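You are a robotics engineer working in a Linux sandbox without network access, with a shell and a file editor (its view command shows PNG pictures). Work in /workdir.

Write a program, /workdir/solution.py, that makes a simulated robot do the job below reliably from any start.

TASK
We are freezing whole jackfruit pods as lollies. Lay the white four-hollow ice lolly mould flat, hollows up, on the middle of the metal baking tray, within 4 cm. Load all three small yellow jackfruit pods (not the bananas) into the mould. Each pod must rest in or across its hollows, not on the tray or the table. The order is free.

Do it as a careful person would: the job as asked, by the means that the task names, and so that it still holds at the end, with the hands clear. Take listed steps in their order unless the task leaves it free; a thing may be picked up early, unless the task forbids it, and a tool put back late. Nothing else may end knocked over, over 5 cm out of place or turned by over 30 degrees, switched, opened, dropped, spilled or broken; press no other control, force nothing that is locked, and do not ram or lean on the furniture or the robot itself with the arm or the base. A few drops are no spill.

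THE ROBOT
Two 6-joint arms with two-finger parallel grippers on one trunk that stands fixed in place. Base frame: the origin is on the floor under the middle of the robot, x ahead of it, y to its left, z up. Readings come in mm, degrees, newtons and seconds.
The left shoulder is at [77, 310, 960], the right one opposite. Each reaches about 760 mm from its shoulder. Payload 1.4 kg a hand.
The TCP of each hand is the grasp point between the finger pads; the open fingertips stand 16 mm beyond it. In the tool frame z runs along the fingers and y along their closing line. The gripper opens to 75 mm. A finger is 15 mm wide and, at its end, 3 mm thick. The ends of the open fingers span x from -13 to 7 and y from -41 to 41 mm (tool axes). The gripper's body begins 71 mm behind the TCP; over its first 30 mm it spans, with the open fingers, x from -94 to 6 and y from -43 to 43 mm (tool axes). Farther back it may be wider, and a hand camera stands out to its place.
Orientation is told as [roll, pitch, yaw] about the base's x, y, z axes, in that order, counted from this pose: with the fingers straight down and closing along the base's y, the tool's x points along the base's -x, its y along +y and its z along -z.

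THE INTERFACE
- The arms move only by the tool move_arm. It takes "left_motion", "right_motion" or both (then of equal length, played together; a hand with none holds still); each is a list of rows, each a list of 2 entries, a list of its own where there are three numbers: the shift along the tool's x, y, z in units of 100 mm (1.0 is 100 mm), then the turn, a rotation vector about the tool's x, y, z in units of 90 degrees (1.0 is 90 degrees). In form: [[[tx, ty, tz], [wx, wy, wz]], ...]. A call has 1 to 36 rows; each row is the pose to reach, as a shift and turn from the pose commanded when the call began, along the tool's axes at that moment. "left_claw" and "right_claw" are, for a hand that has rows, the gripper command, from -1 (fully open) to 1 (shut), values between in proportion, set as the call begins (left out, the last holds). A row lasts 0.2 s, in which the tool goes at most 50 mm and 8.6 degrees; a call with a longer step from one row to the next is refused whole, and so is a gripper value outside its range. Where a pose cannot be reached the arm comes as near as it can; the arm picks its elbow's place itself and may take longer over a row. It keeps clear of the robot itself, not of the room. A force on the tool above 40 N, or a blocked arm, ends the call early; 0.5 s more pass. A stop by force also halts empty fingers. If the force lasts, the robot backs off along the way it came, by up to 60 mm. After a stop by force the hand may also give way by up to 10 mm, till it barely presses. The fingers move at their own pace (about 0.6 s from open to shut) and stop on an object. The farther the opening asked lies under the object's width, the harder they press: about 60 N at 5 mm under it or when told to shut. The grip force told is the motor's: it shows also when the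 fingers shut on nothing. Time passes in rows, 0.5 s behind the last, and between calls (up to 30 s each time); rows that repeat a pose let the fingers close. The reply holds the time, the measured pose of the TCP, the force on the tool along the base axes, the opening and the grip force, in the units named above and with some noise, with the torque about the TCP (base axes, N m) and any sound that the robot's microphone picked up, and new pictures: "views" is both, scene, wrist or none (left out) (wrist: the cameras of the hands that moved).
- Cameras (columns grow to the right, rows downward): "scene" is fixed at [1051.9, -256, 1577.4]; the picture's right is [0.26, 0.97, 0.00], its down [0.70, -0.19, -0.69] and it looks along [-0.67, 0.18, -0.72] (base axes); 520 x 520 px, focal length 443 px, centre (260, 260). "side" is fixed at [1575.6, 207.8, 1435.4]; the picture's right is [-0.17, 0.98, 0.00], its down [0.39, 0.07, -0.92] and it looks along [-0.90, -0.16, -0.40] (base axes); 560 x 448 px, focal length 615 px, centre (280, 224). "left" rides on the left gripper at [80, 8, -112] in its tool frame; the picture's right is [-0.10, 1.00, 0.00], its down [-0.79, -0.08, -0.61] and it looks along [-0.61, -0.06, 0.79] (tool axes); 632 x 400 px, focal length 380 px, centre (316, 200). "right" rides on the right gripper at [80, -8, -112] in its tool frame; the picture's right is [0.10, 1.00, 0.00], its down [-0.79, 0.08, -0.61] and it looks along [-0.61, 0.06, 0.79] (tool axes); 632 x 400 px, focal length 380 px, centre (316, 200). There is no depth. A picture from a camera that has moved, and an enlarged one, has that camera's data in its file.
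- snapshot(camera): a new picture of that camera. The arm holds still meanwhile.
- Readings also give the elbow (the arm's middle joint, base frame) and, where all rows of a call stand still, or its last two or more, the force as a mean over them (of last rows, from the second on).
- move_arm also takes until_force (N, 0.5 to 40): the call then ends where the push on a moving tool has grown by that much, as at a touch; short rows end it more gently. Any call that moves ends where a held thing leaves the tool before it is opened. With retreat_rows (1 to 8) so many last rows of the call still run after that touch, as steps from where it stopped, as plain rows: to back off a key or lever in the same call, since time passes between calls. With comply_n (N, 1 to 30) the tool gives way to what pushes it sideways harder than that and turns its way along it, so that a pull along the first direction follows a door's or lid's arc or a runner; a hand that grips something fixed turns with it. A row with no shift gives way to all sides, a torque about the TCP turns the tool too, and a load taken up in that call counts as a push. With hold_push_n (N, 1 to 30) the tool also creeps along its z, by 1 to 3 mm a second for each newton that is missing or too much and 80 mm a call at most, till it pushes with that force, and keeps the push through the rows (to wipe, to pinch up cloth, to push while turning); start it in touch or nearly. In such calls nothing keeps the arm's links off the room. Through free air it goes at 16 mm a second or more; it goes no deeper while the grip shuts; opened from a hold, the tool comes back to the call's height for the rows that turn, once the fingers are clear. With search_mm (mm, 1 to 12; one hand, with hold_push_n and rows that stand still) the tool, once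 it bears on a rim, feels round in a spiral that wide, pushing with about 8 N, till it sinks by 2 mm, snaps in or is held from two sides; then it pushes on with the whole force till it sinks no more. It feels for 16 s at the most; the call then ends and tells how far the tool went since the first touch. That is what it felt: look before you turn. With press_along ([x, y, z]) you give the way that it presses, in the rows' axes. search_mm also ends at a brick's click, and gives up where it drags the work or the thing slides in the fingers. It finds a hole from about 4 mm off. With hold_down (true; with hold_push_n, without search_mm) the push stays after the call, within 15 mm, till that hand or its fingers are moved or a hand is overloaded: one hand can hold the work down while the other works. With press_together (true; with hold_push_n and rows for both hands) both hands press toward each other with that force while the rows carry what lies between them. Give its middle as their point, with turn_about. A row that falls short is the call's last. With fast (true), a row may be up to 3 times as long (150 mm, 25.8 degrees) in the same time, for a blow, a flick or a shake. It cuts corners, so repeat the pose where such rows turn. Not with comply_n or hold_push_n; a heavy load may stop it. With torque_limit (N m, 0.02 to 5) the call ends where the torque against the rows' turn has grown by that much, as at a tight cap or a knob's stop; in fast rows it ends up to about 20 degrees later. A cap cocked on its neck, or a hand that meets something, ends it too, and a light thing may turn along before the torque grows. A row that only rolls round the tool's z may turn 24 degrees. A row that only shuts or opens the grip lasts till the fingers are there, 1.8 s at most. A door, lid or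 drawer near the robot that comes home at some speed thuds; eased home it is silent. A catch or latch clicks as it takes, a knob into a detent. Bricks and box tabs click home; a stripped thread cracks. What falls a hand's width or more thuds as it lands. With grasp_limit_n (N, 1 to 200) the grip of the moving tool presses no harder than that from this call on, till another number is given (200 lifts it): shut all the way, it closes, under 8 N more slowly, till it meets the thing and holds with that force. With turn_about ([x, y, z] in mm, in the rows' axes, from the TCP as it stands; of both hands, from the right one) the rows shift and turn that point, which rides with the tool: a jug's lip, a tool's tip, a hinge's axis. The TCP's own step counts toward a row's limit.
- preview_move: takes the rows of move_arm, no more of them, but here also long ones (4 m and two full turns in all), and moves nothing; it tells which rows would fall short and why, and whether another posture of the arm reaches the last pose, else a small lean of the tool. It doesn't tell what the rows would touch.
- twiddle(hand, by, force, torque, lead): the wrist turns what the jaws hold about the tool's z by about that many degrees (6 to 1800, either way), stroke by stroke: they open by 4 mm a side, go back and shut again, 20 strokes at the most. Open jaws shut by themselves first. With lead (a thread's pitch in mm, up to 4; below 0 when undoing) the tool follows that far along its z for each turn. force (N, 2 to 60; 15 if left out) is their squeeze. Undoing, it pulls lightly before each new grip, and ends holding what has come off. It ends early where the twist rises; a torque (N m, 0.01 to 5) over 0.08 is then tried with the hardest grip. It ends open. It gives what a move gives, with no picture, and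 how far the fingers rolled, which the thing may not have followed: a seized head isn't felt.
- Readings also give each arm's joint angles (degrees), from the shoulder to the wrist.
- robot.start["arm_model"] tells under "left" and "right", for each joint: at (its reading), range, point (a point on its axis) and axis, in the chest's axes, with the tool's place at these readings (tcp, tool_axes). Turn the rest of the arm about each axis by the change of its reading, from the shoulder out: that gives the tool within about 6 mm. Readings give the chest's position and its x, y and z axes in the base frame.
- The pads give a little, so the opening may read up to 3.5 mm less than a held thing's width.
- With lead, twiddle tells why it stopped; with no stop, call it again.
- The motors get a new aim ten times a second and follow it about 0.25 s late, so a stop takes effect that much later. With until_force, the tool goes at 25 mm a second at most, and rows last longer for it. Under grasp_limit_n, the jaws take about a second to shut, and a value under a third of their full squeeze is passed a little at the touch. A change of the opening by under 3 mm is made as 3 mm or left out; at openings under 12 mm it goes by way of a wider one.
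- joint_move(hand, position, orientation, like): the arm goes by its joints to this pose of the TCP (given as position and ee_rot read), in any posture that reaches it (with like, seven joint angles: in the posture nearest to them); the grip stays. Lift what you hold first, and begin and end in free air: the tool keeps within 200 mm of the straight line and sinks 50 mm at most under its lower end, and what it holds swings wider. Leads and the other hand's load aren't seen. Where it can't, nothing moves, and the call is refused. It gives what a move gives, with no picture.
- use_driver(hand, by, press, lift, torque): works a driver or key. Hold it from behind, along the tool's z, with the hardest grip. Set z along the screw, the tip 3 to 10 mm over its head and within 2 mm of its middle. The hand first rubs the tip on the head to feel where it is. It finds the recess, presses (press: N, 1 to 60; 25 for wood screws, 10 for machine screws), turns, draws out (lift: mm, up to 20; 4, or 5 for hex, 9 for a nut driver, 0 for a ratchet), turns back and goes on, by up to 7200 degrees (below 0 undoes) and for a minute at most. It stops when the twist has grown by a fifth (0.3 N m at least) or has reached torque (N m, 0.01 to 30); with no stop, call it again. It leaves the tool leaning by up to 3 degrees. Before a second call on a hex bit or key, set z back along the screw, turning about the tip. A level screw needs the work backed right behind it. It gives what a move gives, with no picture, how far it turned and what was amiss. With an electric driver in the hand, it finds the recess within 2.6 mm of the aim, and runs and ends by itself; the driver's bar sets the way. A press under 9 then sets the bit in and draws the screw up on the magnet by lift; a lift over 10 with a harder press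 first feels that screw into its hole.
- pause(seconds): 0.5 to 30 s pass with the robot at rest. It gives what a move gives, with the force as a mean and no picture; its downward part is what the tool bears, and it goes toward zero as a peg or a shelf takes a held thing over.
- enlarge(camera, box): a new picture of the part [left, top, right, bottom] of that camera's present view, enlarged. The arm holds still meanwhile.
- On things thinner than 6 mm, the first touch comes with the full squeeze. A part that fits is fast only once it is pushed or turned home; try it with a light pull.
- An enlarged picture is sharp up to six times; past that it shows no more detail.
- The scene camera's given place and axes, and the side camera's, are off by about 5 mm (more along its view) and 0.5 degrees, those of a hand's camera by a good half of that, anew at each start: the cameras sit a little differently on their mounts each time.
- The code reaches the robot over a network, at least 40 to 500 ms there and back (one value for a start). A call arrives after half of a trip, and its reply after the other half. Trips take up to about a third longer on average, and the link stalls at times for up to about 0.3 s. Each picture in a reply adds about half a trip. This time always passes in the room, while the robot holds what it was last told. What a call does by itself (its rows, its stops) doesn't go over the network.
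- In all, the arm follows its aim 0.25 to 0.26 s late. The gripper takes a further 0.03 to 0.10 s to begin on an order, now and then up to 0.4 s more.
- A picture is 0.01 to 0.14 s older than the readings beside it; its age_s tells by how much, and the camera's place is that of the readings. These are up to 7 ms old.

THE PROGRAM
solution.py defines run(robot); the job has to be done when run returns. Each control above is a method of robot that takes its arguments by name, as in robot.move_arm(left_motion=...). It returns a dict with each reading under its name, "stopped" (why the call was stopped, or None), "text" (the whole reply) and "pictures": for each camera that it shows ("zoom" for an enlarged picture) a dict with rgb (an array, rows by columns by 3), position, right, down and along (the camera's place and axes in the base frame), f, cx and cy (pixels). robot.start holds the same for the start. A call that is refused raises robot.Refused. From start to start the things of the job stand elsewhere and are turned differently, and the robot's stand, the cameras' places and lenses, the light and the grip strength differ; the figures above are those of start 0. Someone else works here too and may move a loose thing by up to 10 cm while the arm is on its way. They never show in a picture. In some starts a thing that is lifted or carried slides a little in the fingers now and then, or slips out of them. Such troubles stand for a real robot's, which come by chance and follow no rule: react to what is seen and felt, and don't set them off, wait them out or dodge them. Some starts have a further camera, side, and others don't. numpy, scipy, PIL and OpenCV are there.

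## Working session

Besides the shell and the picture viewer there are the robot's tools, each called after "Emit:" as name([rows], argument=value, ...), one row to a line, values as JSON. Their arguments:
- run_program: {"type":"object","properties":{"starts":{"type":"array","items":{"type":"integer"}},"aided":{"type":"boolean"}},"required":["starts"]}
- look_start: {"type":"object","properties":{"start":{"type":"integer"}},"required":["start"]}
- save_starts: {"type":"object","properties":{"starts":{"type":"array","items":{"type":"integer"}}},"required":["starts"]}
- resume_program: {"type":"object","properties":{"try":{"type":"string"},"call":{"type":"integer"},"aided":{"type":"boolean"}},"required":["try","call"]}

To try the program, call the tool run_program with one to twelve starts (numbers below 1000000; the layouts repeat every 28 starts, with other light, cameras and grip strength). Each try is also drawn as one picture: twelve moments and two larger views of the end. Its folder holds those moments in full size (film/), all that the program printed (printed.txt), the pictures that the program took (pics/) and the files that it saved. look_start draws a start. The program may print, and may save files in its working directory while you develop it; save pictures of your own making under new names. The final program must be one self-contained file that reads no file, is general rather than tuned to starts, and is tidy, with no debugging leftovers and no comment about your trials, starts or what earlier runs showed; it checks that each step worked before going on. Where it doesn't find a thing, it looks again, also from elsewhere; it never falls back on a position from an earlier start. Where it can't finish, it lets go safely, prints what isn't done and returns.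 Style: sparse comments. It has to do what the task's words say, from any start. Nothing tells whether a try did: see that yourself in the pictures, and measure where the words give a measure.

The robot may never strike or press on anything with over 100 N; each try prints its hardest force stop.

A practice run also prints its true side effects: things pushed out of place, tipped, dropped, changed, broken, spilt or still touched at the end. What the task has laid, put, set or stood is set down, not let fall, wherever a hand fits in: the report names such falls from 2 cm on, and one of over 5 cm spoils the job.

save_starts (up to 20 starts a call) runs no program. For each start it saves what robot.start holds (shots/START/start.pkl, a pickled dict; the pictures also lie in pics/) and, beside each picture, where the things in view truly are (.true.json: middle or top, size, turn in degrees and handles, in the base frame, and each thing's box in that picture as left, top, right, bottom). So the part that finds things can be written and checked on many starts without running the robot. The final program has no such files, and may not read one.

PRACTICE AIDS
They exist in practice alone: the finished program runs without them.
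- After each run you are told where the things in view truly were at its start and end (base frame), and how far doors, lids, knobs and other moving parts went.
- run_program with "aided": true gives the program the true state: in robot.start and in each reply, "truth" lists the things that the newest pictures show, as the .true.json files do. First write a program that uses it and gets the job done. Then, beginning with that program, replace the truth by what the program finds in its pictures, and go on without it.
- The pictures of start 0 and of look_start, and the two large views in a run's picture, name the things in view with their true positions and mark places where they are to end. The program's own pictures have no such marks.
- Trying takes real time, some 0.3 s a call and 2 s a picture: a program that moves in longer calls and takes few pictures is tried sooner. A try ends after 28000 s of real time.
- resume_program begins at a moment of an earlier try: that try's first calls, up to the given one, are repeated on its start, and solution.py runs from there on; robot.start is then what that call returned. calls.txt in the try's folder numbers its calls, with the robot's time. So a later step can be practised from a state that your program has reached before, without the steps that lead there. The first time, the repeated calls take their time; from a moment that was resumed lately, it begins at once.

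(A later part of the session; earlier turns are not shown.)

View /workdir/v/m0.png

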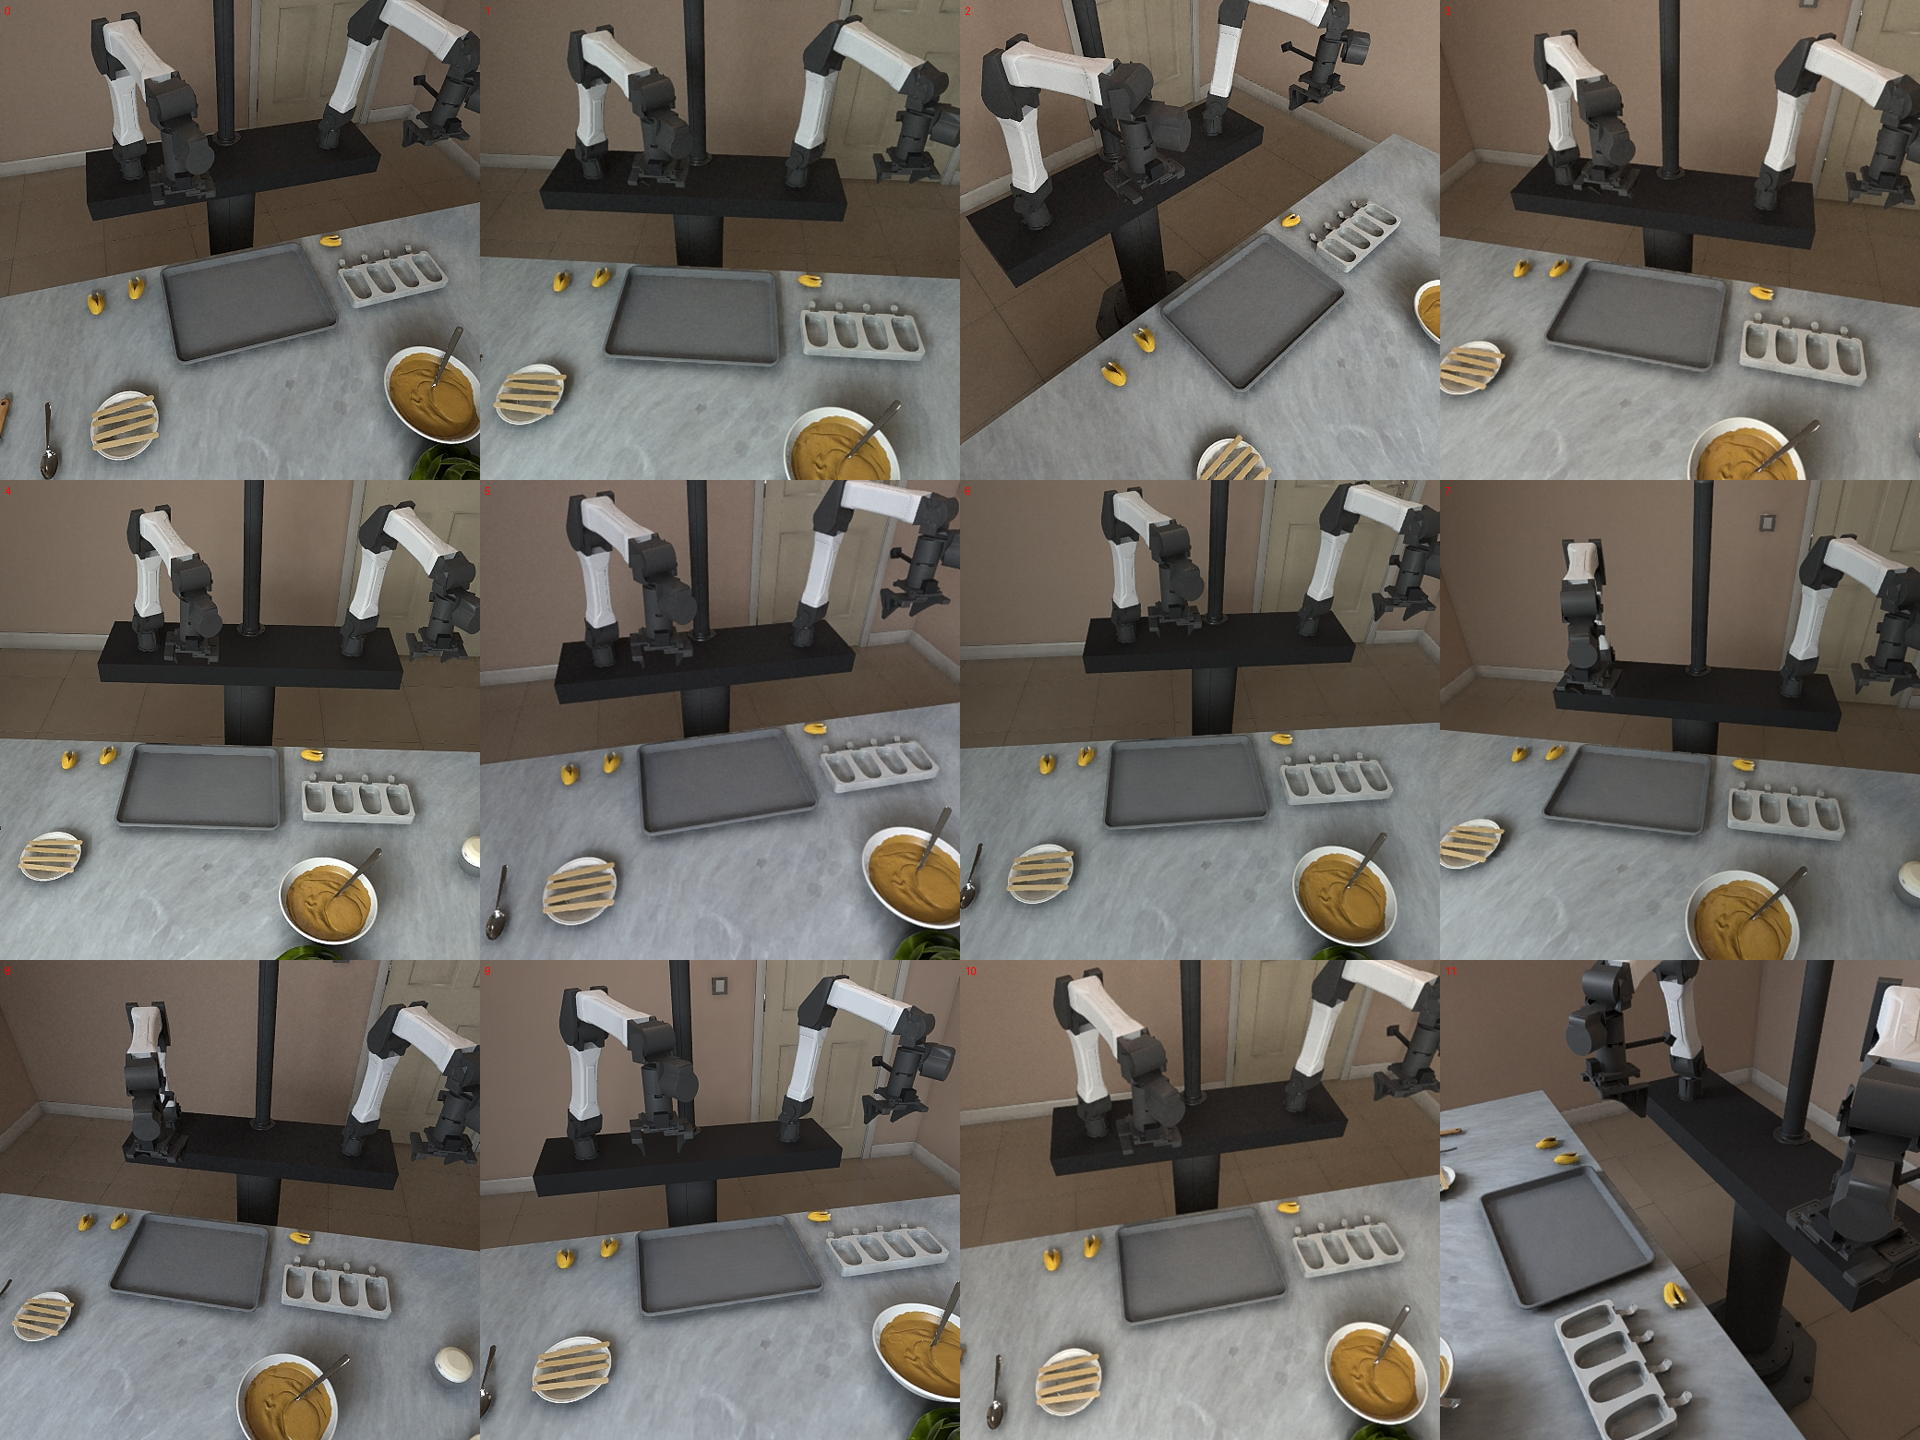

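View /workdir/v/m12.png

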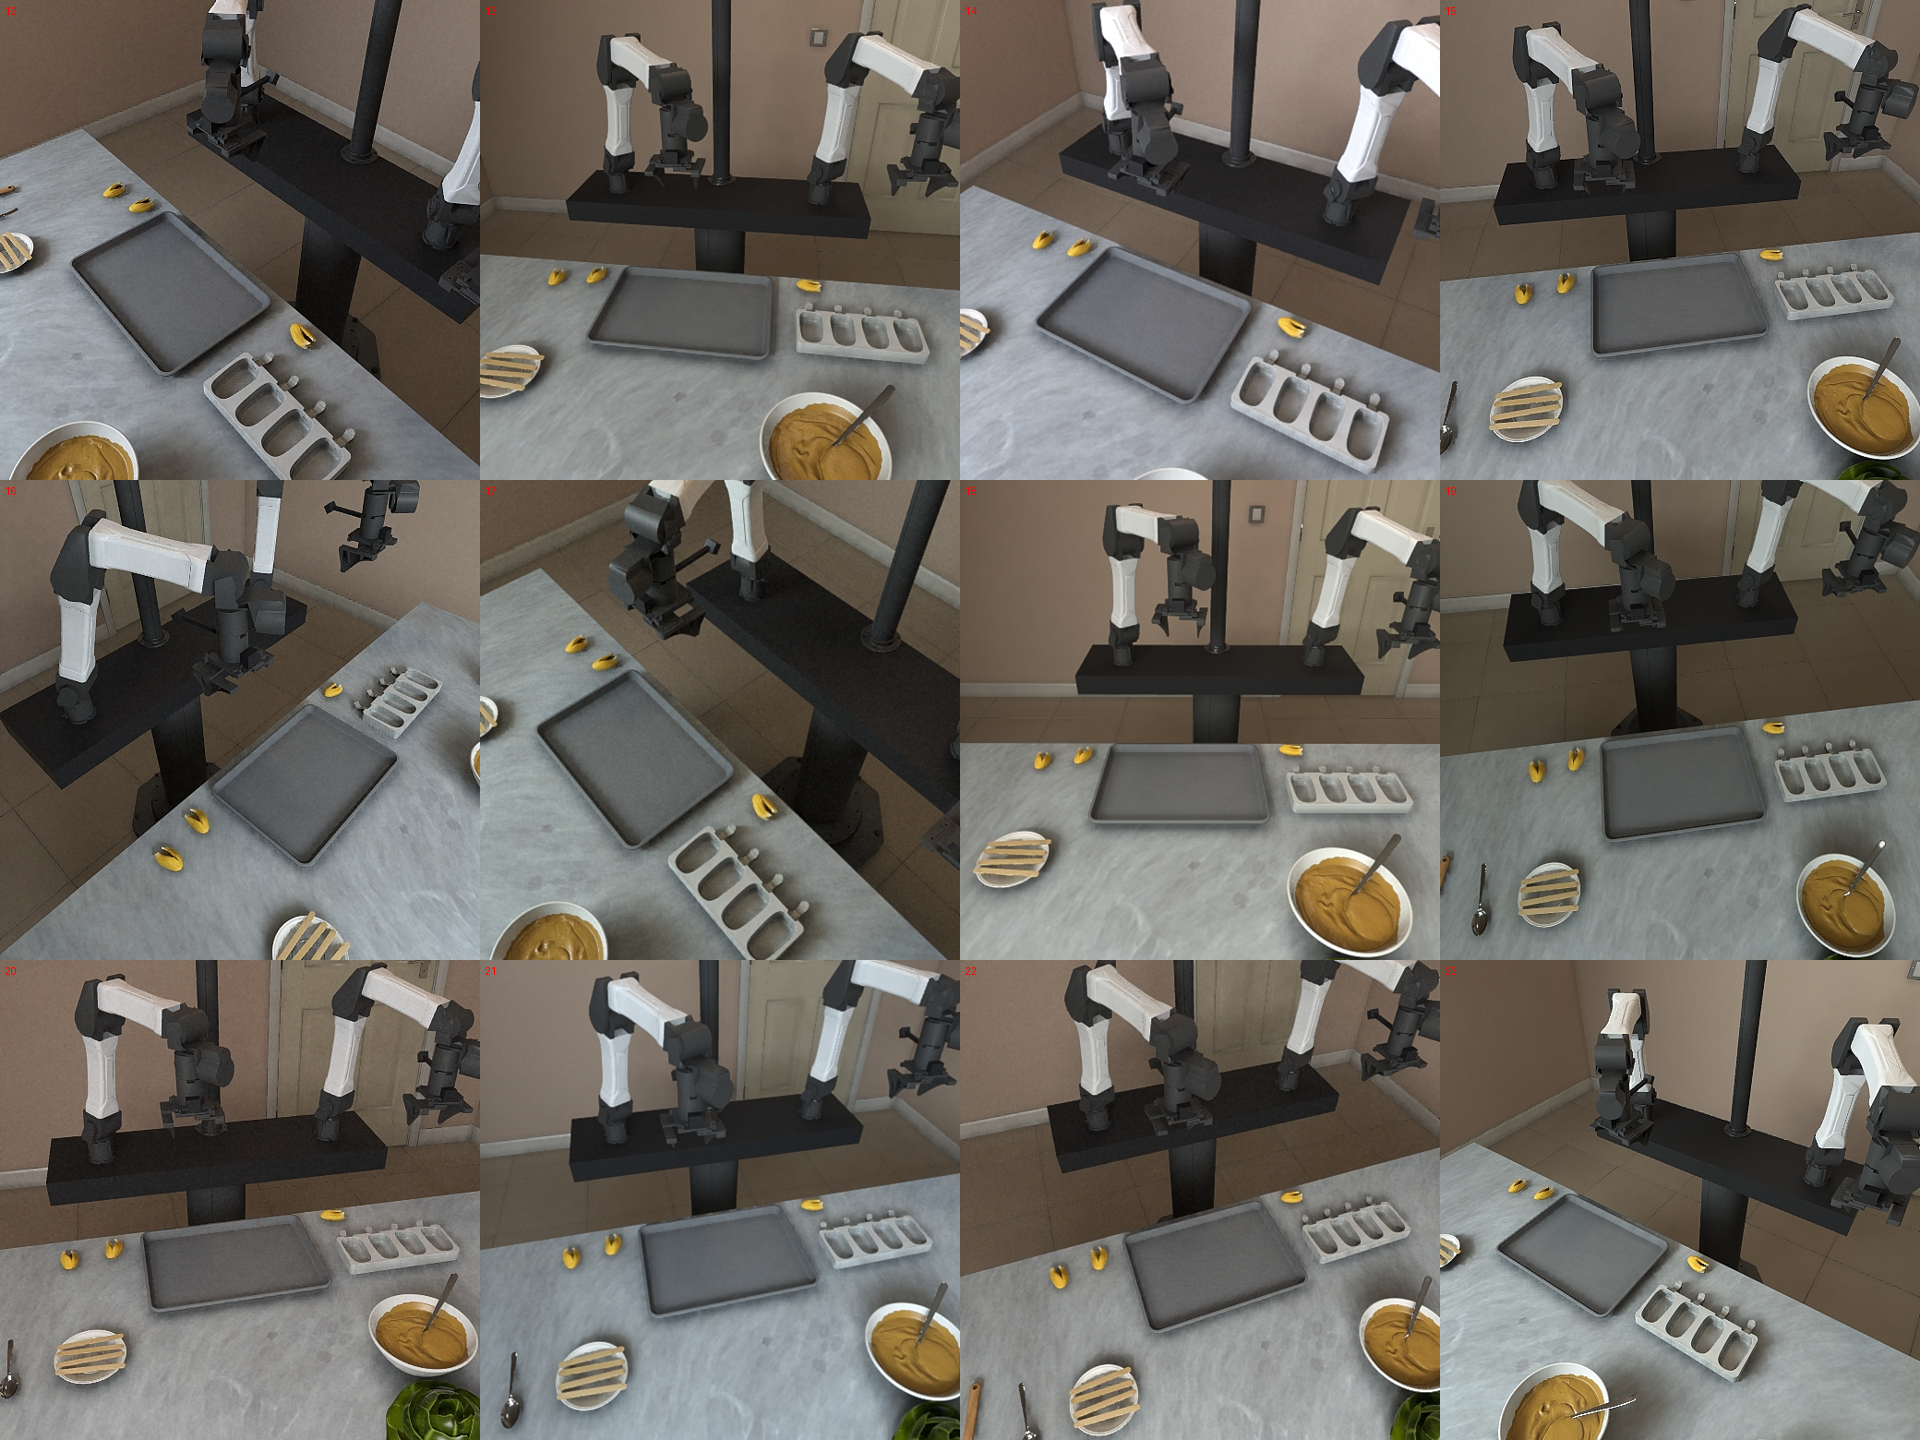

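```bash
cd /workdir; cat > kin.py <<'E'
import numpy as np, pickle
from scipy.spatial.transform import Rotation as Rot
from scipy.optimize import least_squares
R0=np.diag([-1.,1,-1])
def rpy(r): return Rot.from_euler('xyz',r,degrees=True).as_matrix()@R0
J=[0,1,3,4,5,6]
class Kin:
    def __init__(s,m,chest):
        s.at=np.array(m['at'])[J]; s.rg=np.array(m['range'])[J]
        s.pt=np.array(m['point'])[J]+chest; s.ax=np.array(m['axis'])[J]; s.ax/=np.linalg.norm(s.ax,axis=1)[:,None]
        s.p=np.array(m['tcp'])+chest; s.R=np.array(m['tool_axes']).T
    def fk(s,q):
        p,R=s.p,s.R
        for i in range(5,-1,-1):
            r=Rot.from_rotvec(s.ax[i]*np.radians(q[i]-s.at[i])).as_matrix()
            p=r@(p-s.pt[i])+s.pt[i]; R=r@R
        return p,R
    def ik(s,p,R,q0=None,m=0):
        def f(q):
            a,b=s.fk(q); return np.r_[a-p,200*Rot.from_matrix(b@R.T).as_rotvec()]
        lo,hi=s.rg[:,0]+m,s.rg[:,1]-m
        r=least_squares(f,np.clip(s.at if q0 is None else q0,lo+.1,hi-.1),bounds=(lo,hi))
        return r.x,np.linalg.norm(r.fun)
if __name__=='__main__':
    for st in (0,5):
        s=pickle.load(open(f'shots/{st}/start.pkl','rb'))
        print(s['arm_model']['left'])
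    s=pickle.load(open('shots/0/start.pkl','rb'))
    K=Kin(s['arm_model']['left'],np.array([0,0,960.]))
    for z in (815,870,950):
      for y in (350,200,100,0,-60,-150):
        o=[]
        for x in (370,430,480,530,580,630,660):
            for pit in range(0,61,5):
                q,e=K.ik(np.array([x,y,z]),rpy([0,-pit,0]))
                if e<1 and q[2]>15: break
            o.append(f'{x}:{pit}({q[2]:.0f})')
        print(z,y,*o)
E
python3 kin.py
```

```text
{'at': [-29.87, 5.68, 0.0, 98.79, 75.51, 90.55, -29.79], 'range': [[-148.0, 173.0], [-88.0, 118.0], [0.0, 0.0], [2.0, 175.0], [-88.0, 88.0], [2.0, 178.0], [-118.0, 118.0]], 'point': [[60.0, 300.0, -40.9], [77.4, 309.9, 0.0], [77.4, 309.9, 0.0], [100.0, 322.9, 262.7], [318.7, 448.6, 259.6], [353.0, 468.3, 185.6], [318.6, 448.9, 150.3]], 'axis': [[0.0, 0.0, -1.0], [-0.498, 0.8672, 0.0], [0.0, 0.0, 0.0], [-0.498, 0.8672, 0.0], [-0.498, 0.8672, 0.0], [0.8672, 0.498, 0.0004], [0.0045, -0.0086, 1.0]], 'slides': [False, False, False, False, False, False, False], 'tcp': [274.0, 450.0, 19.5], 'tool_axes': [[-1.0, -0.0015, 0.0045], [-0.0014, 1.0, 0.0086], [-0.0045, 0.0086, -1.0]]}
{'at': [-34.58, 4.88, 0.0, 88.6, 86.14, 90.61, -34.4], 'range': [[-148.0, 173.0], [-88.0, 118.0], [0.0, 0.0], [2.0, 175.0], [-88.0, 88.0], [2.0, 178.0], [-118.0, 118.0]], 'point': [[60.0, 300.0, -40.9], [76.5, 311.3, 0.0], [76.5, 311.3, 0.0], [95.0, 324.1, 263.0], [299.3, 464.9, 308.0], [332.2, 487.6, 234.3], [299.7, 465.7, 198.7]], 'axis': [[0.0, 0.0, -1.0], [-0.5675, 0.8234, 0.0], [0.0, 0.0, 0.0], [-0.5675, 0.8234, 0.0], [-0.5675, 0.8234, 0.0], [0.8234, 0.5675, 0.0064], [0.0007, -0.0124, 0.9999]], 'slides': [False, False, False, False, False, False, False], 'tcp': [255.6, 467.2, 67.8], 'tool_axes': [[-1.0, -0.0032, 0.0007], [-0.0031, 0.9999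, 0.0124], [-0.0007, 0.0124, -0.9999]]}
815 350 370:0(108) 430:0(89) 480:0(69) 530:0(37) 580:10(25) 630:25(43) 660:30(35)
815 200 370:0(105) 430:0(86) 480:0(66) 530:0(27) 580:15(43) 630:25(36) 660:30(23)
815 100 370:0(93) 430:0(72) 480:0(47) 530:10(41) 580:20(34) 630:30(25) 660:40(40)
815 0 370:0(71) 430:0(42) 480:10(35) 530:20(28) 580:35(44) 630:45(38) 660:50(26)
815 -60 370:0(47) 430:10(35) 480:20(29) 530:30(22) 580:45(41) 630:55(33) 660:60(14)
815 -150 370:20(27) 430:35(36) 480:45(36) 530:55(34) 580:60(14) 630:60(14) 660:60(14)
870 350 370:0(102) 430:0(83) 480:0(62) 530:5(43) 580:15(36) 630:25(28) 660:35(44)
870 200 370:0(99) 430:0(80) 480:0(58) 530:5(36) 580:15(25) 630:30(44) 660:35(37)
870 100 370:0(87) 430:0(65) 480:0(34) 530:10(18) 580:25(41) 630:35(37) 660:40(27)
870 0 370:0(63) 430:0(25) 480:15(39) 530:25(35) 580:35(31) 630:45(24) 660:55(38)
870 -60 370:0(35) 430:15(37) 480:25(33) 530:35(31) 580:45(28) 630:55(17) 660:60(14)
870 -150 370:25(22) 430:40(37) 480:50(40) 530:55(20) 580:60(14) 630:60(14) 660:60(14)
950 350 370:0(89) 430:0(68) 480:5(54) 530:10(30) 580:20(15) 630:35(44) 660:40(39)
950 200 370:0(86) 430:0(64) 480:5(49) 530:15(43) 580:25(40) 630:35(37) 660:40(30)
950 100 370:0(72) 430:0(46) 480:10(38) 530:20(33) 580:30(30) 630:40(28) 660:50(44)
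950 0 370:5(52) 430:15(43) 480:25(41) 530:35(42) 580:45(42) 630:55(42) 660:60(36)
950 -60 370:15(42) 430:25(35) 480:35(37) 530:45(40) 580:55(42) 630:60(14) 660:60(14)
950 -150 370:40(33) 430:50(38) 480:55(29) 530:60(14) 580:60(14) 630:60(14) 660:60(14)
```

```bash
cd /workdir; cat > lib0.py <<'E'
import numpy as np, pickle
from scipy.spatial.transform import Rotation as Rot
R0=np.diag([-1.,1,-1])
def rpy(r): return Rot.from_euler('xyz',r,degrees=True).as_matrix()@R0
class Bot:
    def __init__(s,robot):
        s.r=robot; s.last=robot.start; s.log=[('start',robot.start)]
    def call(s,name,tag='',**kw):
        o=getattr(s.r,name)(**kw); s.log.append((tag or name,o))
        for k,v in o.items():
            if k.endswith('position'): s.last=dict(s.last,**o); break
        return o
    def pose(s,h): return np.array(s.last[h+'_position']),rpy(s.last[h+'_ee_rot'])
    def go(s,h,p,e,step=40,hold=1,tag='',**kw):
        p0,Ra=s.pose(h); R=rpy(e)
        d=Ra.T@(np.array(p,float)-p0); w=Rot.from_matrix(Ra.T@R).as_rotvec(degrees=True)
        n=int(max(1,np.ceil(np.linalg.norm(d)/step),np.ceil(np.linalg.norm(w)/8)))
        rows=[[(d*k/n/100).tolist(),(w*k/n/90).tolist()] for k in range(1,n+1)]
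        rows+=[rows[-1]]*hold
        o=s.call('move_arm',tag,**{h+'_motion':rows},**kw)
        print(tag,h,np.round(p),e,'->',o[h+'_position'],o[h+'_ee_rot'],'F',o[h+'_force'],o[h+'_opening'],o[h+'_finger_force'],o['stopped'])
        return o
    def save(s): pickle.dump(s.log,open('log.pkl','wb'))
def proj(c,P):
    d=np.asarray(P,float)-c['position']; z=d@c['along']
    return np.stack([c['cx']+c['f']*(d@c['right'])/z,c['cy']+c['f']*(d@c['down'])/z],-1)
E
cat lib0.py > solution.py; cat >> solution.py <<'E'
def run(robot):
    b=Bot(robot)
    sc=robot.start['pictures']['scene']
    T={t['name']:t for t in robot.start['truth']}
    m=np.array(T['ice lolly mould']['centre'])
    for cam in('scene','side'):
        u,v=proj(robot.start['pictures'][cam],m)
        o=b.call('enlarge',camera=cam,box=[int(u-75),int(v-60),int(u+75),int(v+60)])
        print(o['text']); print({k:v for k,v in o['pictures']['zoom'].items() if k!='rgb'},o['pictures']['zoom']['rgb'].shape)
    for d,e in [((-130,0,200),(0,0,0)),((-130,0,120),(0,0,0)),((-120,0,120),(0,20,0)),((-120,0,60),(0,0,0)),((-60,0,60),(0,0,0)),((-30,0,60),(0,-20,0)),((-100,80,120),(0,0,-50)),((-100,-80,120),(0,0,50)),((-150,-90,60),(0,0,0)),((-150,-90,60),(0,0,-90))]:
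        o=b.go('left',m+d,e)
        o=b.go('left',m+d,e,views='wrist',tag='view')
    print(o['text'])
    o=b.call('enlarge',camera='left',box=[216,80,416,260])
    o=b.call('snapshot',camera='left')
    print(o['text'],list(o))
    b.save()
E
```

```text
(no output)
```

Emit:
run_program(starts=[0], aided=true)

```text
start 0: the program ran to its end; ended at 33 s after 24 calls; force stops 0; side effects: none; picture: runs/003_start0/film.png
truly, at the start (base frame, mm): ice lolly mould middle [551.0, 250.0, 813.0], turned -90.0 degrees; tray top [530.0, -100.0, 804.0], turned -90.0 degrees; jackfruit pod middle [439.0, -337.0, 810.0], turned 0.0 degrees; jackfruit pod middle [418.0, 161.0, 810.0], turned -90.0 degrees; jackfruit pod middle [459.0, -430.0, 811.0], turned 0.0 degrees; baking tray middle [530.0, -100.0, 809.0], turned -90.0 degrees; linen drawer middle [607.0, -295.0, 698.0], slid to 0.0 (shut 0.0, open 340.0); lolly stick middle [714.0, -385.0, 821.0], turned -87.0 degrees
truly, at the end (base frame, mm): ice lolly mould middle [551.0, 250.0, 813.0], turned -90.0 degrees; tray top [530.0, -100.0, 804.0], turned -90.0 degrees; jackfruit pod middle [439.0, -337.0, 810.0], turned 0.0 degrees; jackfruit pod middle [418.0, 161.0, 810.0], turned -90.0 degrees; jackfruit pod middle [459.0, -430.0, 811.0], turned 0.0 degrees; baking tray middle [530.0, -100.0, 809.0], turned -90.0 degrees; linen drawer middle [607.0, -295.0, 698.0], slid to 0.0 (shut 0.0, open 340.0); spoon middle [819.0, 196.0, 857.0], turned -50.0 degrees; dial middle [720.0, 470.0, 848.0], turned to 0.0 degrees (shut 0.0, open 355.0); kitchen timer middle [720.0, 470.0, 817.0], turned -102.0 degrees; lolly stick middle [714.0, -385.0, 821.0], turned -87.0 degrees
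truly, parts that move: linen drawer slides from 0 (shut) to 340 (open) mm: 0 at the start, 0 to 0 on the way, 0 at the end; cutlery drawer slides from 0 (shut) to 340 (open) mm: 0 at the start, 0 to 0 on the way, 0 at the end; dial turns from 0 (shut) to 355 (open) degrees: 0 at the start, 0 to 0 on the way, 0 at the end
 0.7, -2.5] 75.0 0.1 None
view left [431. 250. 933.] (0, 20, 0) -> [430.5, 248.4, 928.1] [0.2, 8.7, 0.1] F [-0.8, -0.2, -0.4] 75.0 0.1 None
 left [431. 250. 873.] (0, 0, 0) -> [423.9, 250.7, 868.9] [-0.1, 2.3, 0.2] F [5.5, -1.5, 0.9] 75.0 0.1 None
view left [431. 250. 873.] (0, 0, 0) -> [430.1, 250.2, 872.3] [0.0, 0.4, 0.1] F [4.7, 0.2, 0.6] 75.0 0.0 None
 left [491. 250. 873.] (0, 0, 0) -> [491.5, 249.8, 880.1] [-0.2, -1.4, 0.0] F [-7.4, 0.3, -0.6] 75.0 0.0 None
view left [491. 250. 873.] (0, 0, 0) -> [490.6, 249.8, 872.9] [0.0, 0.1, 0.0] F [-5.6, -0.3, -0.2] 75.0 0.2 None
 left [521. 250. 873.] (0, -20, 0) -> [520.5, 251.0, 865.0] [0.2, -18.5, 0.2] F [5.6, -0.3, -0.1] 75.0 0.1 None
view left [521. 250. 873.] (0, -20, 0) -> [521.5, 250.9, 873.6] [0.1, -20.1, -0.1] F [5.7, -0.4, 0.0] 75.0 0.0 None
 left [451. 330. 933.] (0, 0, -50) -> [449.7, 325.5, 928.9] [-0.2, -0.2, -50.2] F [4.2, -0.1, -1.2] 75.0 0.1 None
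view left [451. 330. 933.] (0, 0, -50) -> [450.8, 329.5, 932.0] [0.3, 0.0, -50.1] F [0.2, -0.1, -1.4] 75.0 0.1 None
 left [451. 170. 933.] (0, 0, 50) -> [453.2, 175.8, 935.6] [0.2, -0.3, 50.1] F [10.7, -2.7, 2.3] 75.0 0.1 None
view left [451. 170. 933.] (0, 0, 50) -> [450.0, 170.1, 933.7] [-0.1, 0.0, 50.0] F [2.2, -0.1, -0.1] 75.0 0.1 None
 left [401. 160. 873.] (0, 0, 0) -> [401.7, 159.3, 873.3] [-0.1, 0.3, 0.5] F [4.9, -1.1, -0.1] 75.0 0.0 None
view left [401. 160. 873.] (0, 0, 0) -> [400.9, 159.5, 873.2] [0.2, -0.1, -0.1] F [4.8, -2.0, -0.3] 75.0 0.0 None
 left [401. 160. 873.] (0, 0, -90) -> [399.8, 160.4, 873.9] [0.2, 0.0, -89.9] F [3.8, -1.9, -0.3] 75.0 0.1 None
view left [401. 160. 873.] (0, 0, -90) -> [399.7, 160.6, 873.7] [0.1, 0.0, -90.0] F [-1.1, 0.8, -1.1] 75.0 0.0 None
time: 32.1
left_position: [399.7, 160.6, 873.7]
left_ee_rot: [0.1, 0.0, -90.0]
left_force: [-1.1, 0.8, -1.1]
left_wrist_torque: [0.0, 0.02, 0.01]
left_opening: 75.0
left_finger_force: 0.0
left_joint angles: [28.4, 28.5, 0.0, 93.3, 58.1, 90.1, -61.6]
left_elbow: [187.8, 230.9, 1191.9]
right_position: [338.8, -201.7, 981.9]
right_ee_rot: [-0.3, 0.1, 0.1]
right_force: [-0.3, 0.5, 0.1]
right_wrist_torque: [0.01, -0.04, 0.0]
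right_opening: 75.0
right_finger_force: 0.1
right_joint angles: [17.1, 14.5, 0.0, 87.7, 77.9, 90.3, 17.0]
right_elbow: [141.9, -275.0, 1215.9]
left joints allow a turn about the tool's z of: [50.0, -190.0]
chest position: [0.1, 0.1, 959.9]
chest axes: [[1.0, 0.0, 0.0], [0.0, 1.0, 0.0], [0.0, 0.0, 1.0]]
taken ['stopped', 'text', 'taken', 'truth', 'pictures']
```

```bash
cd /workdir; ls runs/003_start0 runs/003_start0/pics; head -c 2500 runs/003_start0/printed.txt; cat runs/003_start0/calls.txt | head -8
```

```text
runs/003_start0:
calls.txt
film
film.png
log.pkl
pics
printed.txt
solution.py

runs/003_start0/pics:
000_left.json
000_left.png
000_right.json
000_right.png
000_scene.json
000_scene.png
000_side.json
000_side.png
001_zoom.json
001_zoom.png
002_zoom.json
002_zoom.png
004_left.json
004_left.png
007_left.json
007_left.png
009_left.json
009_left.png
011_left.json
011_left.png
014_left.json
014_left.png
016_left.json
016_left.png
019_left.json
019_left.png
022_left.json
022_left.png
024_left.json
024_left.png
027_left.json
027_left.png
028_zoom.json
028_zoom.png
029_left.json
029_left.png
3.47 times; it has an f, cx and cy of its own
{'position': array([1051.9, -256. , 1577.4]), 'right': array([0.2614, 0.9652, 0.    ]), 'down': array([ 0.6971, -0.1888, -0.6916]), 'along': array([-0.6676,  0.1808, -0.7222]), 'f': 1534.7, 'cx': -298.1, 'cy': 128.3, 'age_s': 0.033} (520, 520, 3)
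3.73 times; it has an f, cx and cy of its own
{'position': array([1575.6,  207.8, 1435.4]), 'right': array([-0.1741,  0.9847,  0.    ]), 'down': array([ 0.3903,  0.069 , -0.9181]), 'along': array([-0.9041, -0.1598, -0.3963]), 'f': 2297.6, 'cx': -153.1, 'cy': -119.5, 'age_s': 0.031} (448, 560, 3)
 left [ 421.  250. 1013.] (0, 0, 0) -> [399.0, 278.3, 1010.2] [-0.4, -0.9, 0.0] F [-5.3, 0.9, -3.1] 75.0 0.0 None
view left [ 421.  250. 1013.] (0, 0, 0) -> [402.3, 275.6, 1008.8] [-0.5, -1.0, 0.2] F [-5.5, 1.2, -1.9] 75.0 0.1 None
 left [421. 250. 933.] (0, 0, 0) -> [420.0, 250.5, 935.8] [0.2, 0.0, -0.5] F [-3.4, 0.7, -0.2] 75.0 0.0 None
view left [421. 250. 933.] (0, 0, 0) -> [421.1, 249.5, 933.0] [0.2, 0.1, 0.0] F [3.1, 0.0, 0.6] 75.0 0.1 None
 left [431. 250. 933.] (0, 20, 0) -> [430.3, 248.2, 928.1] [0.2, 8.7, 0.1] F [-7.2, 0.7, -2.5] 75.0 0.1 None
view left [431. 250. 933.] (0, 20, 0) -> [430.5, 248.4, 928.1] [0.2, 8.7, 0.1] F [-0.8, -0.2, -0.4] 75.0 0.1 None
 left [431. 250. 873.] (0, 0, 0) -> [423.9, 250.7, 868.9] [-0.1, 2.3, 0.2] F [5.5, -1.5, 0.9] 75.0 0.1 None
view left [431. 250. 873.] (0, 0, 0) -> [430.1, 250.2, 872.3] [0.0, 0.4, 0.1] F [4.7, 0.2, 0.6] 75.0 0.0 None
 left [491. 250. 873.] (0, 0, 0) -> [491.5, 249.8, 880.1] [-0.2, -1.4, 0.0] F [-7.4, 0.3, -0.6] 75.0 0.0 None
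view left [491. 250. 873.] (0, 0, 0) -> [490.6, 249.8, 872.9] [0.0, 0.1, 0.0] F [-5.6, -0.3, -0.2] 75.0 0.2 None
 left [521. 250. 873.] (0, -20, 0) -> [520.5, 251.0, 865.0] [0.2, -18.5, 0.2] F [5.6, -0.3, -0.1] 75.0 0.1 None
view left [521. 250. 873.] (0, -20, 0) -> [521.5, 250.9, 873.6] [0.1, -20.1, -0.1] F [5.7, -0.4, 0.0] 75.0 0.0 None
 left [451. 330. 933.] (0, 0, -50) -> [449.7, 325.5, 928.9] [-0.2, -0.2, -50.2] F [4.2, -0.1, -1.2] 75.0 0.1 None
view left [451. 330. 933.] (0, 0, -50) -> [450.8, 329.5, 932.0] [0.3, 0.0, -50.1] F [0.2, -0.1, -1.4] 75.0 0.1 None
 left [451. 170. 933.] (0, 0, 50) -> [453.2, 175.8, 935.6] [0.2, -0.3, 50.1] F [10.7, -2.7, 2.3] 75.0 0.1 None
view left [451. 170. 933.] (0, 0, 50) -> [450.0, 170.1, 933.7] [-0.1, 0.0, 50.0] F [2.2, -0.1, -0.1] 75.0 0.1 None
 left [401. 160. 873.] (0, 0, 0) -> [401.7, 159.3, 873.3] [-0.1, 0.3, 0.5] F [4.9, -1.1, -0.1] 75.0 0.0 None
vi1 0.1 s enlarge
2 0.4 s enlarge
3 2.6 s move_arm
4 3.5 s move_arm
5 5.0 s move_arm
6 6.1 s move_arm
7 7.3 s move_arm
8 8.2 s move_arm
```

```bash
cd /workdir; cat > mont.py <<'E'
import sys
from PIL import Image, ImageDraw
def mont(files,out,cols=3,w=None):
    ims=[Image.open(f).convert('RGB') for f in files]
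    if w: ims=[i.resize((w,int(i.height*w/i.width)),Image.LANCZOS) for i in ims]
    W=max(i.width for i in ims);H=max(i.height for i in ims)
    M=Image.new('RGB',(W*cols,H*((len(ims)+cols-1)//cols)))
    for k,(i,f) in enumerate(zip(ims,files)):
        ImageDraw.Draw(i).text((4,4),f.split('/')[-1],fill='red')
        M.paste(i,((k%cols)*W,(k//cols)*H))
    M.save(out)
if __name__=='__main__':
    mont(sys.argv[4:],sys.argv[1],int(sys.argv[2]),int(sys.argv[3]) or None)
E
P=runs/003_start0/pics; python3 mont.py v/a.png 2 800 $P/001_zoom.png $P/002_zoom.png;  python3 mont.py v/b.png 3 0 $P/0{04,07,09,11,14,16,19,22,24,27}_left.png $P/028_zoom.png
```

```text
(no output)
```

View /workdir/v/a.png

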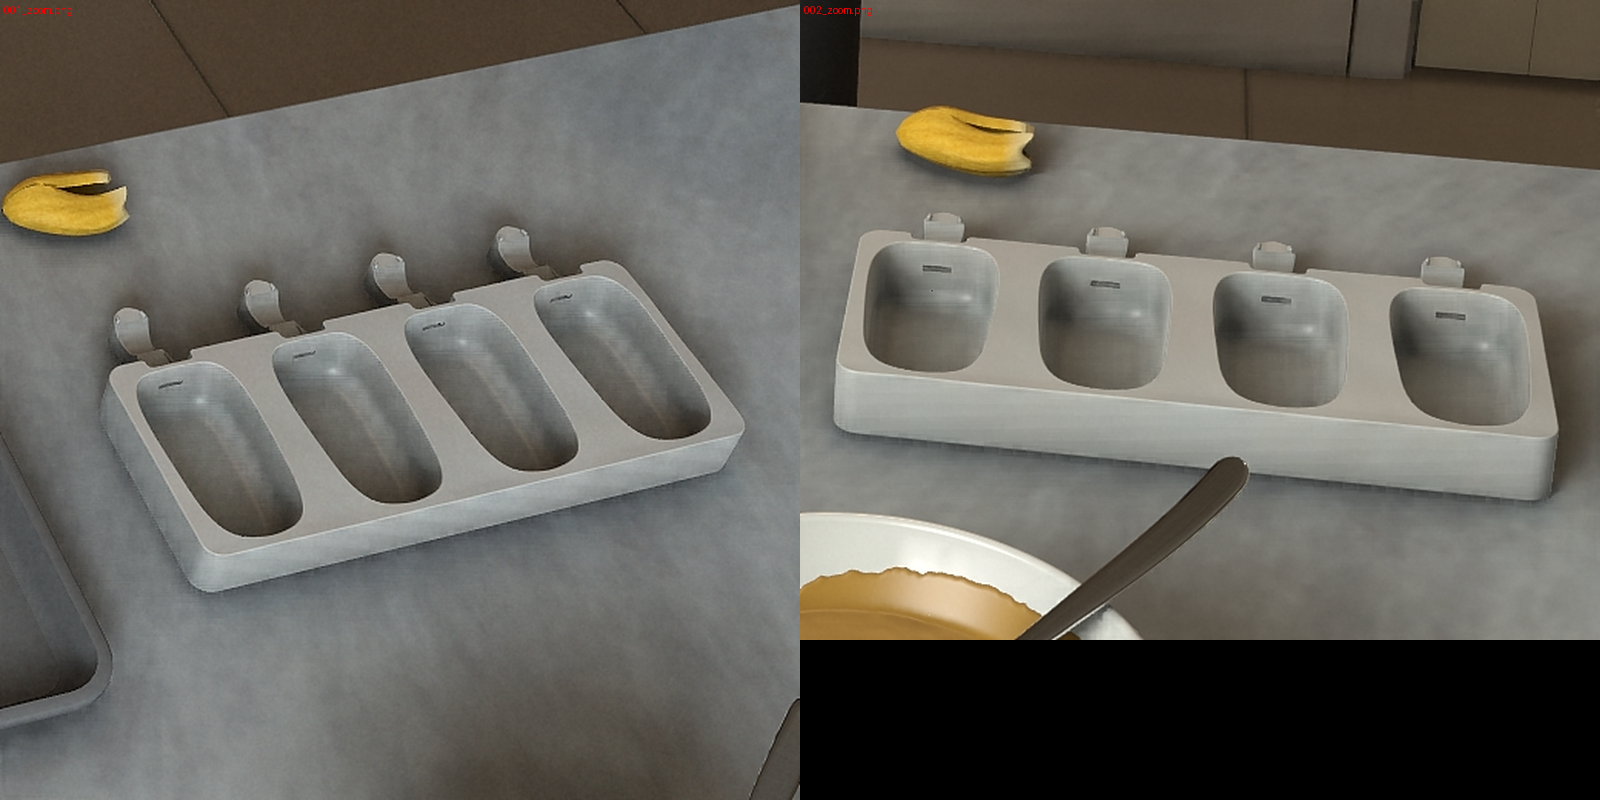

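View /workdir/v/b.png

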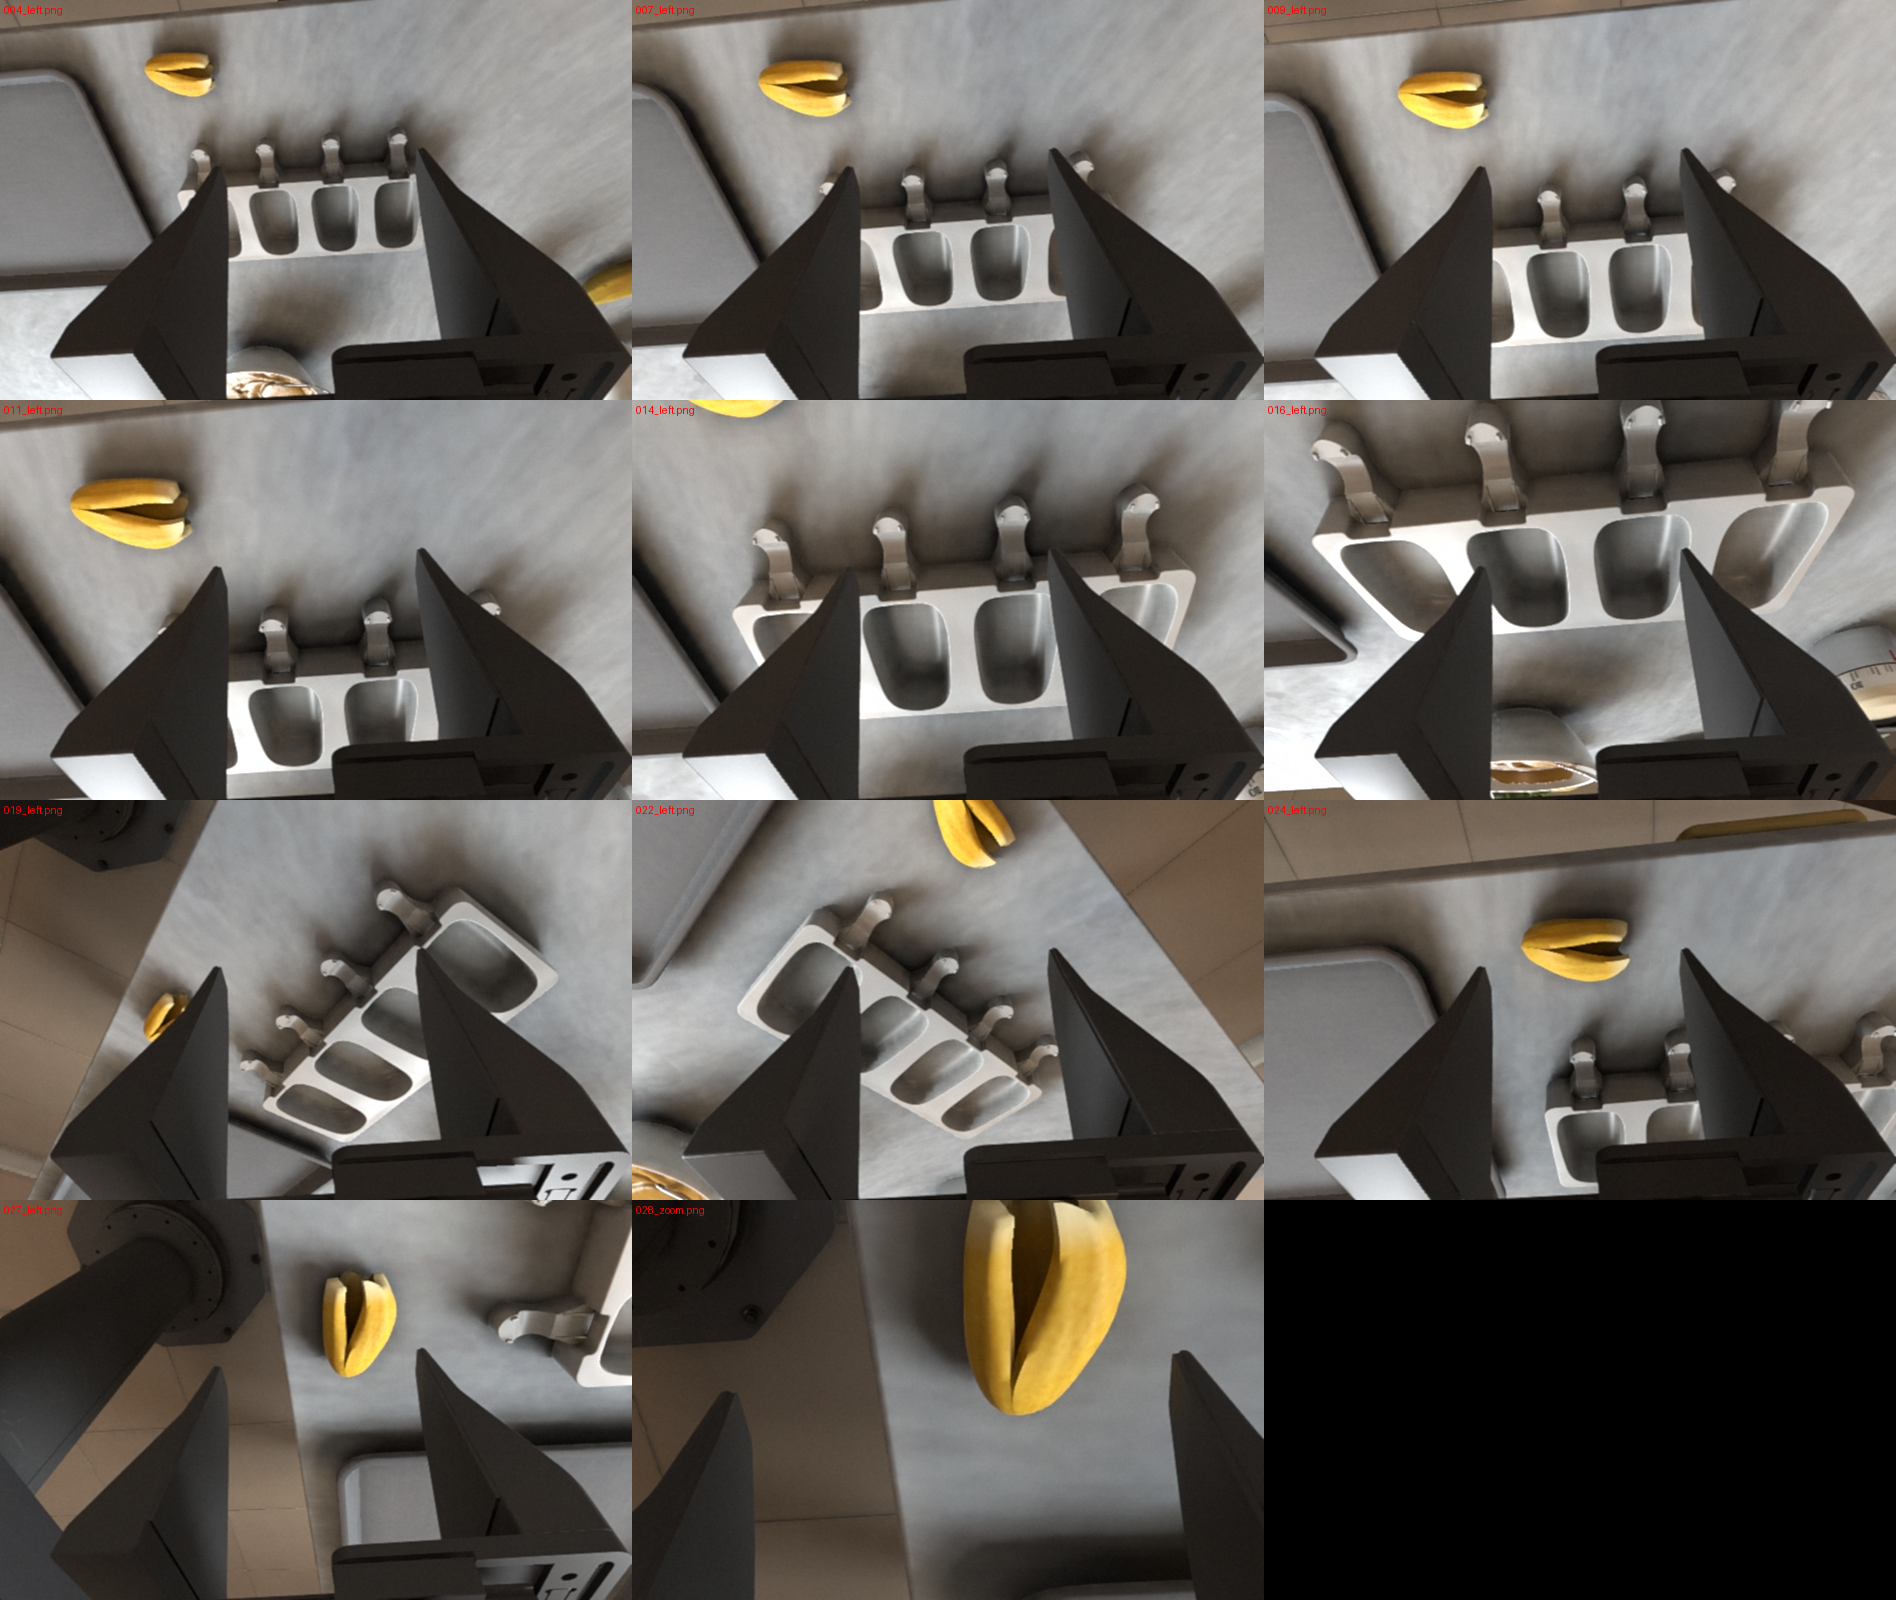

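```bash
cd /workdir; cat > rect.py <<'E'
import numpy as np, pickle, cv2
from lib0 import *
def rect(c,x0,x1,y0,y1,z,s):
    X,Y=np.meshgrid(np.arange(x0,x1,s),np.arange(y0,y1,s),indexing='ij')
    uv=proj(c,np.stack([X,Y,np.full_like(X,z,dtype=float)],-1)).astype(np.float32)
    return cv2.remap(c['rgb'],uv[...,0]-.5,uv[...,1]-.5,cv2.INTER_CUBIC)
if __name__=='__main__':
    L=pickle.load(open('runs/003_start0/log.pkl','rb'))
    c=L[1][1]['pictures']['zoom']
    im=rect(c,470,640,110,390,826,0.2)
    for x in range(470,640,10):
        cv2.line(im,(0,(x-470)*5),(12,(x-470)*5),(255,0,0)); cv2.putText(im,str(x),(14,(x-470)*5+4),0,.4,(255,0,0))
    for y in range(110,390,10):
        cv2.line(im,((y-110)*5,0),((y-110)*5,12),(255,0,0)); cv2.putText(im,str(y),((y-110)*5-12,24),0,.4,(255,0,0))
    cv2.imwrite('v/a.png',im[...,::-1])
E
python3 rect.py
```

```text
(no output)
```

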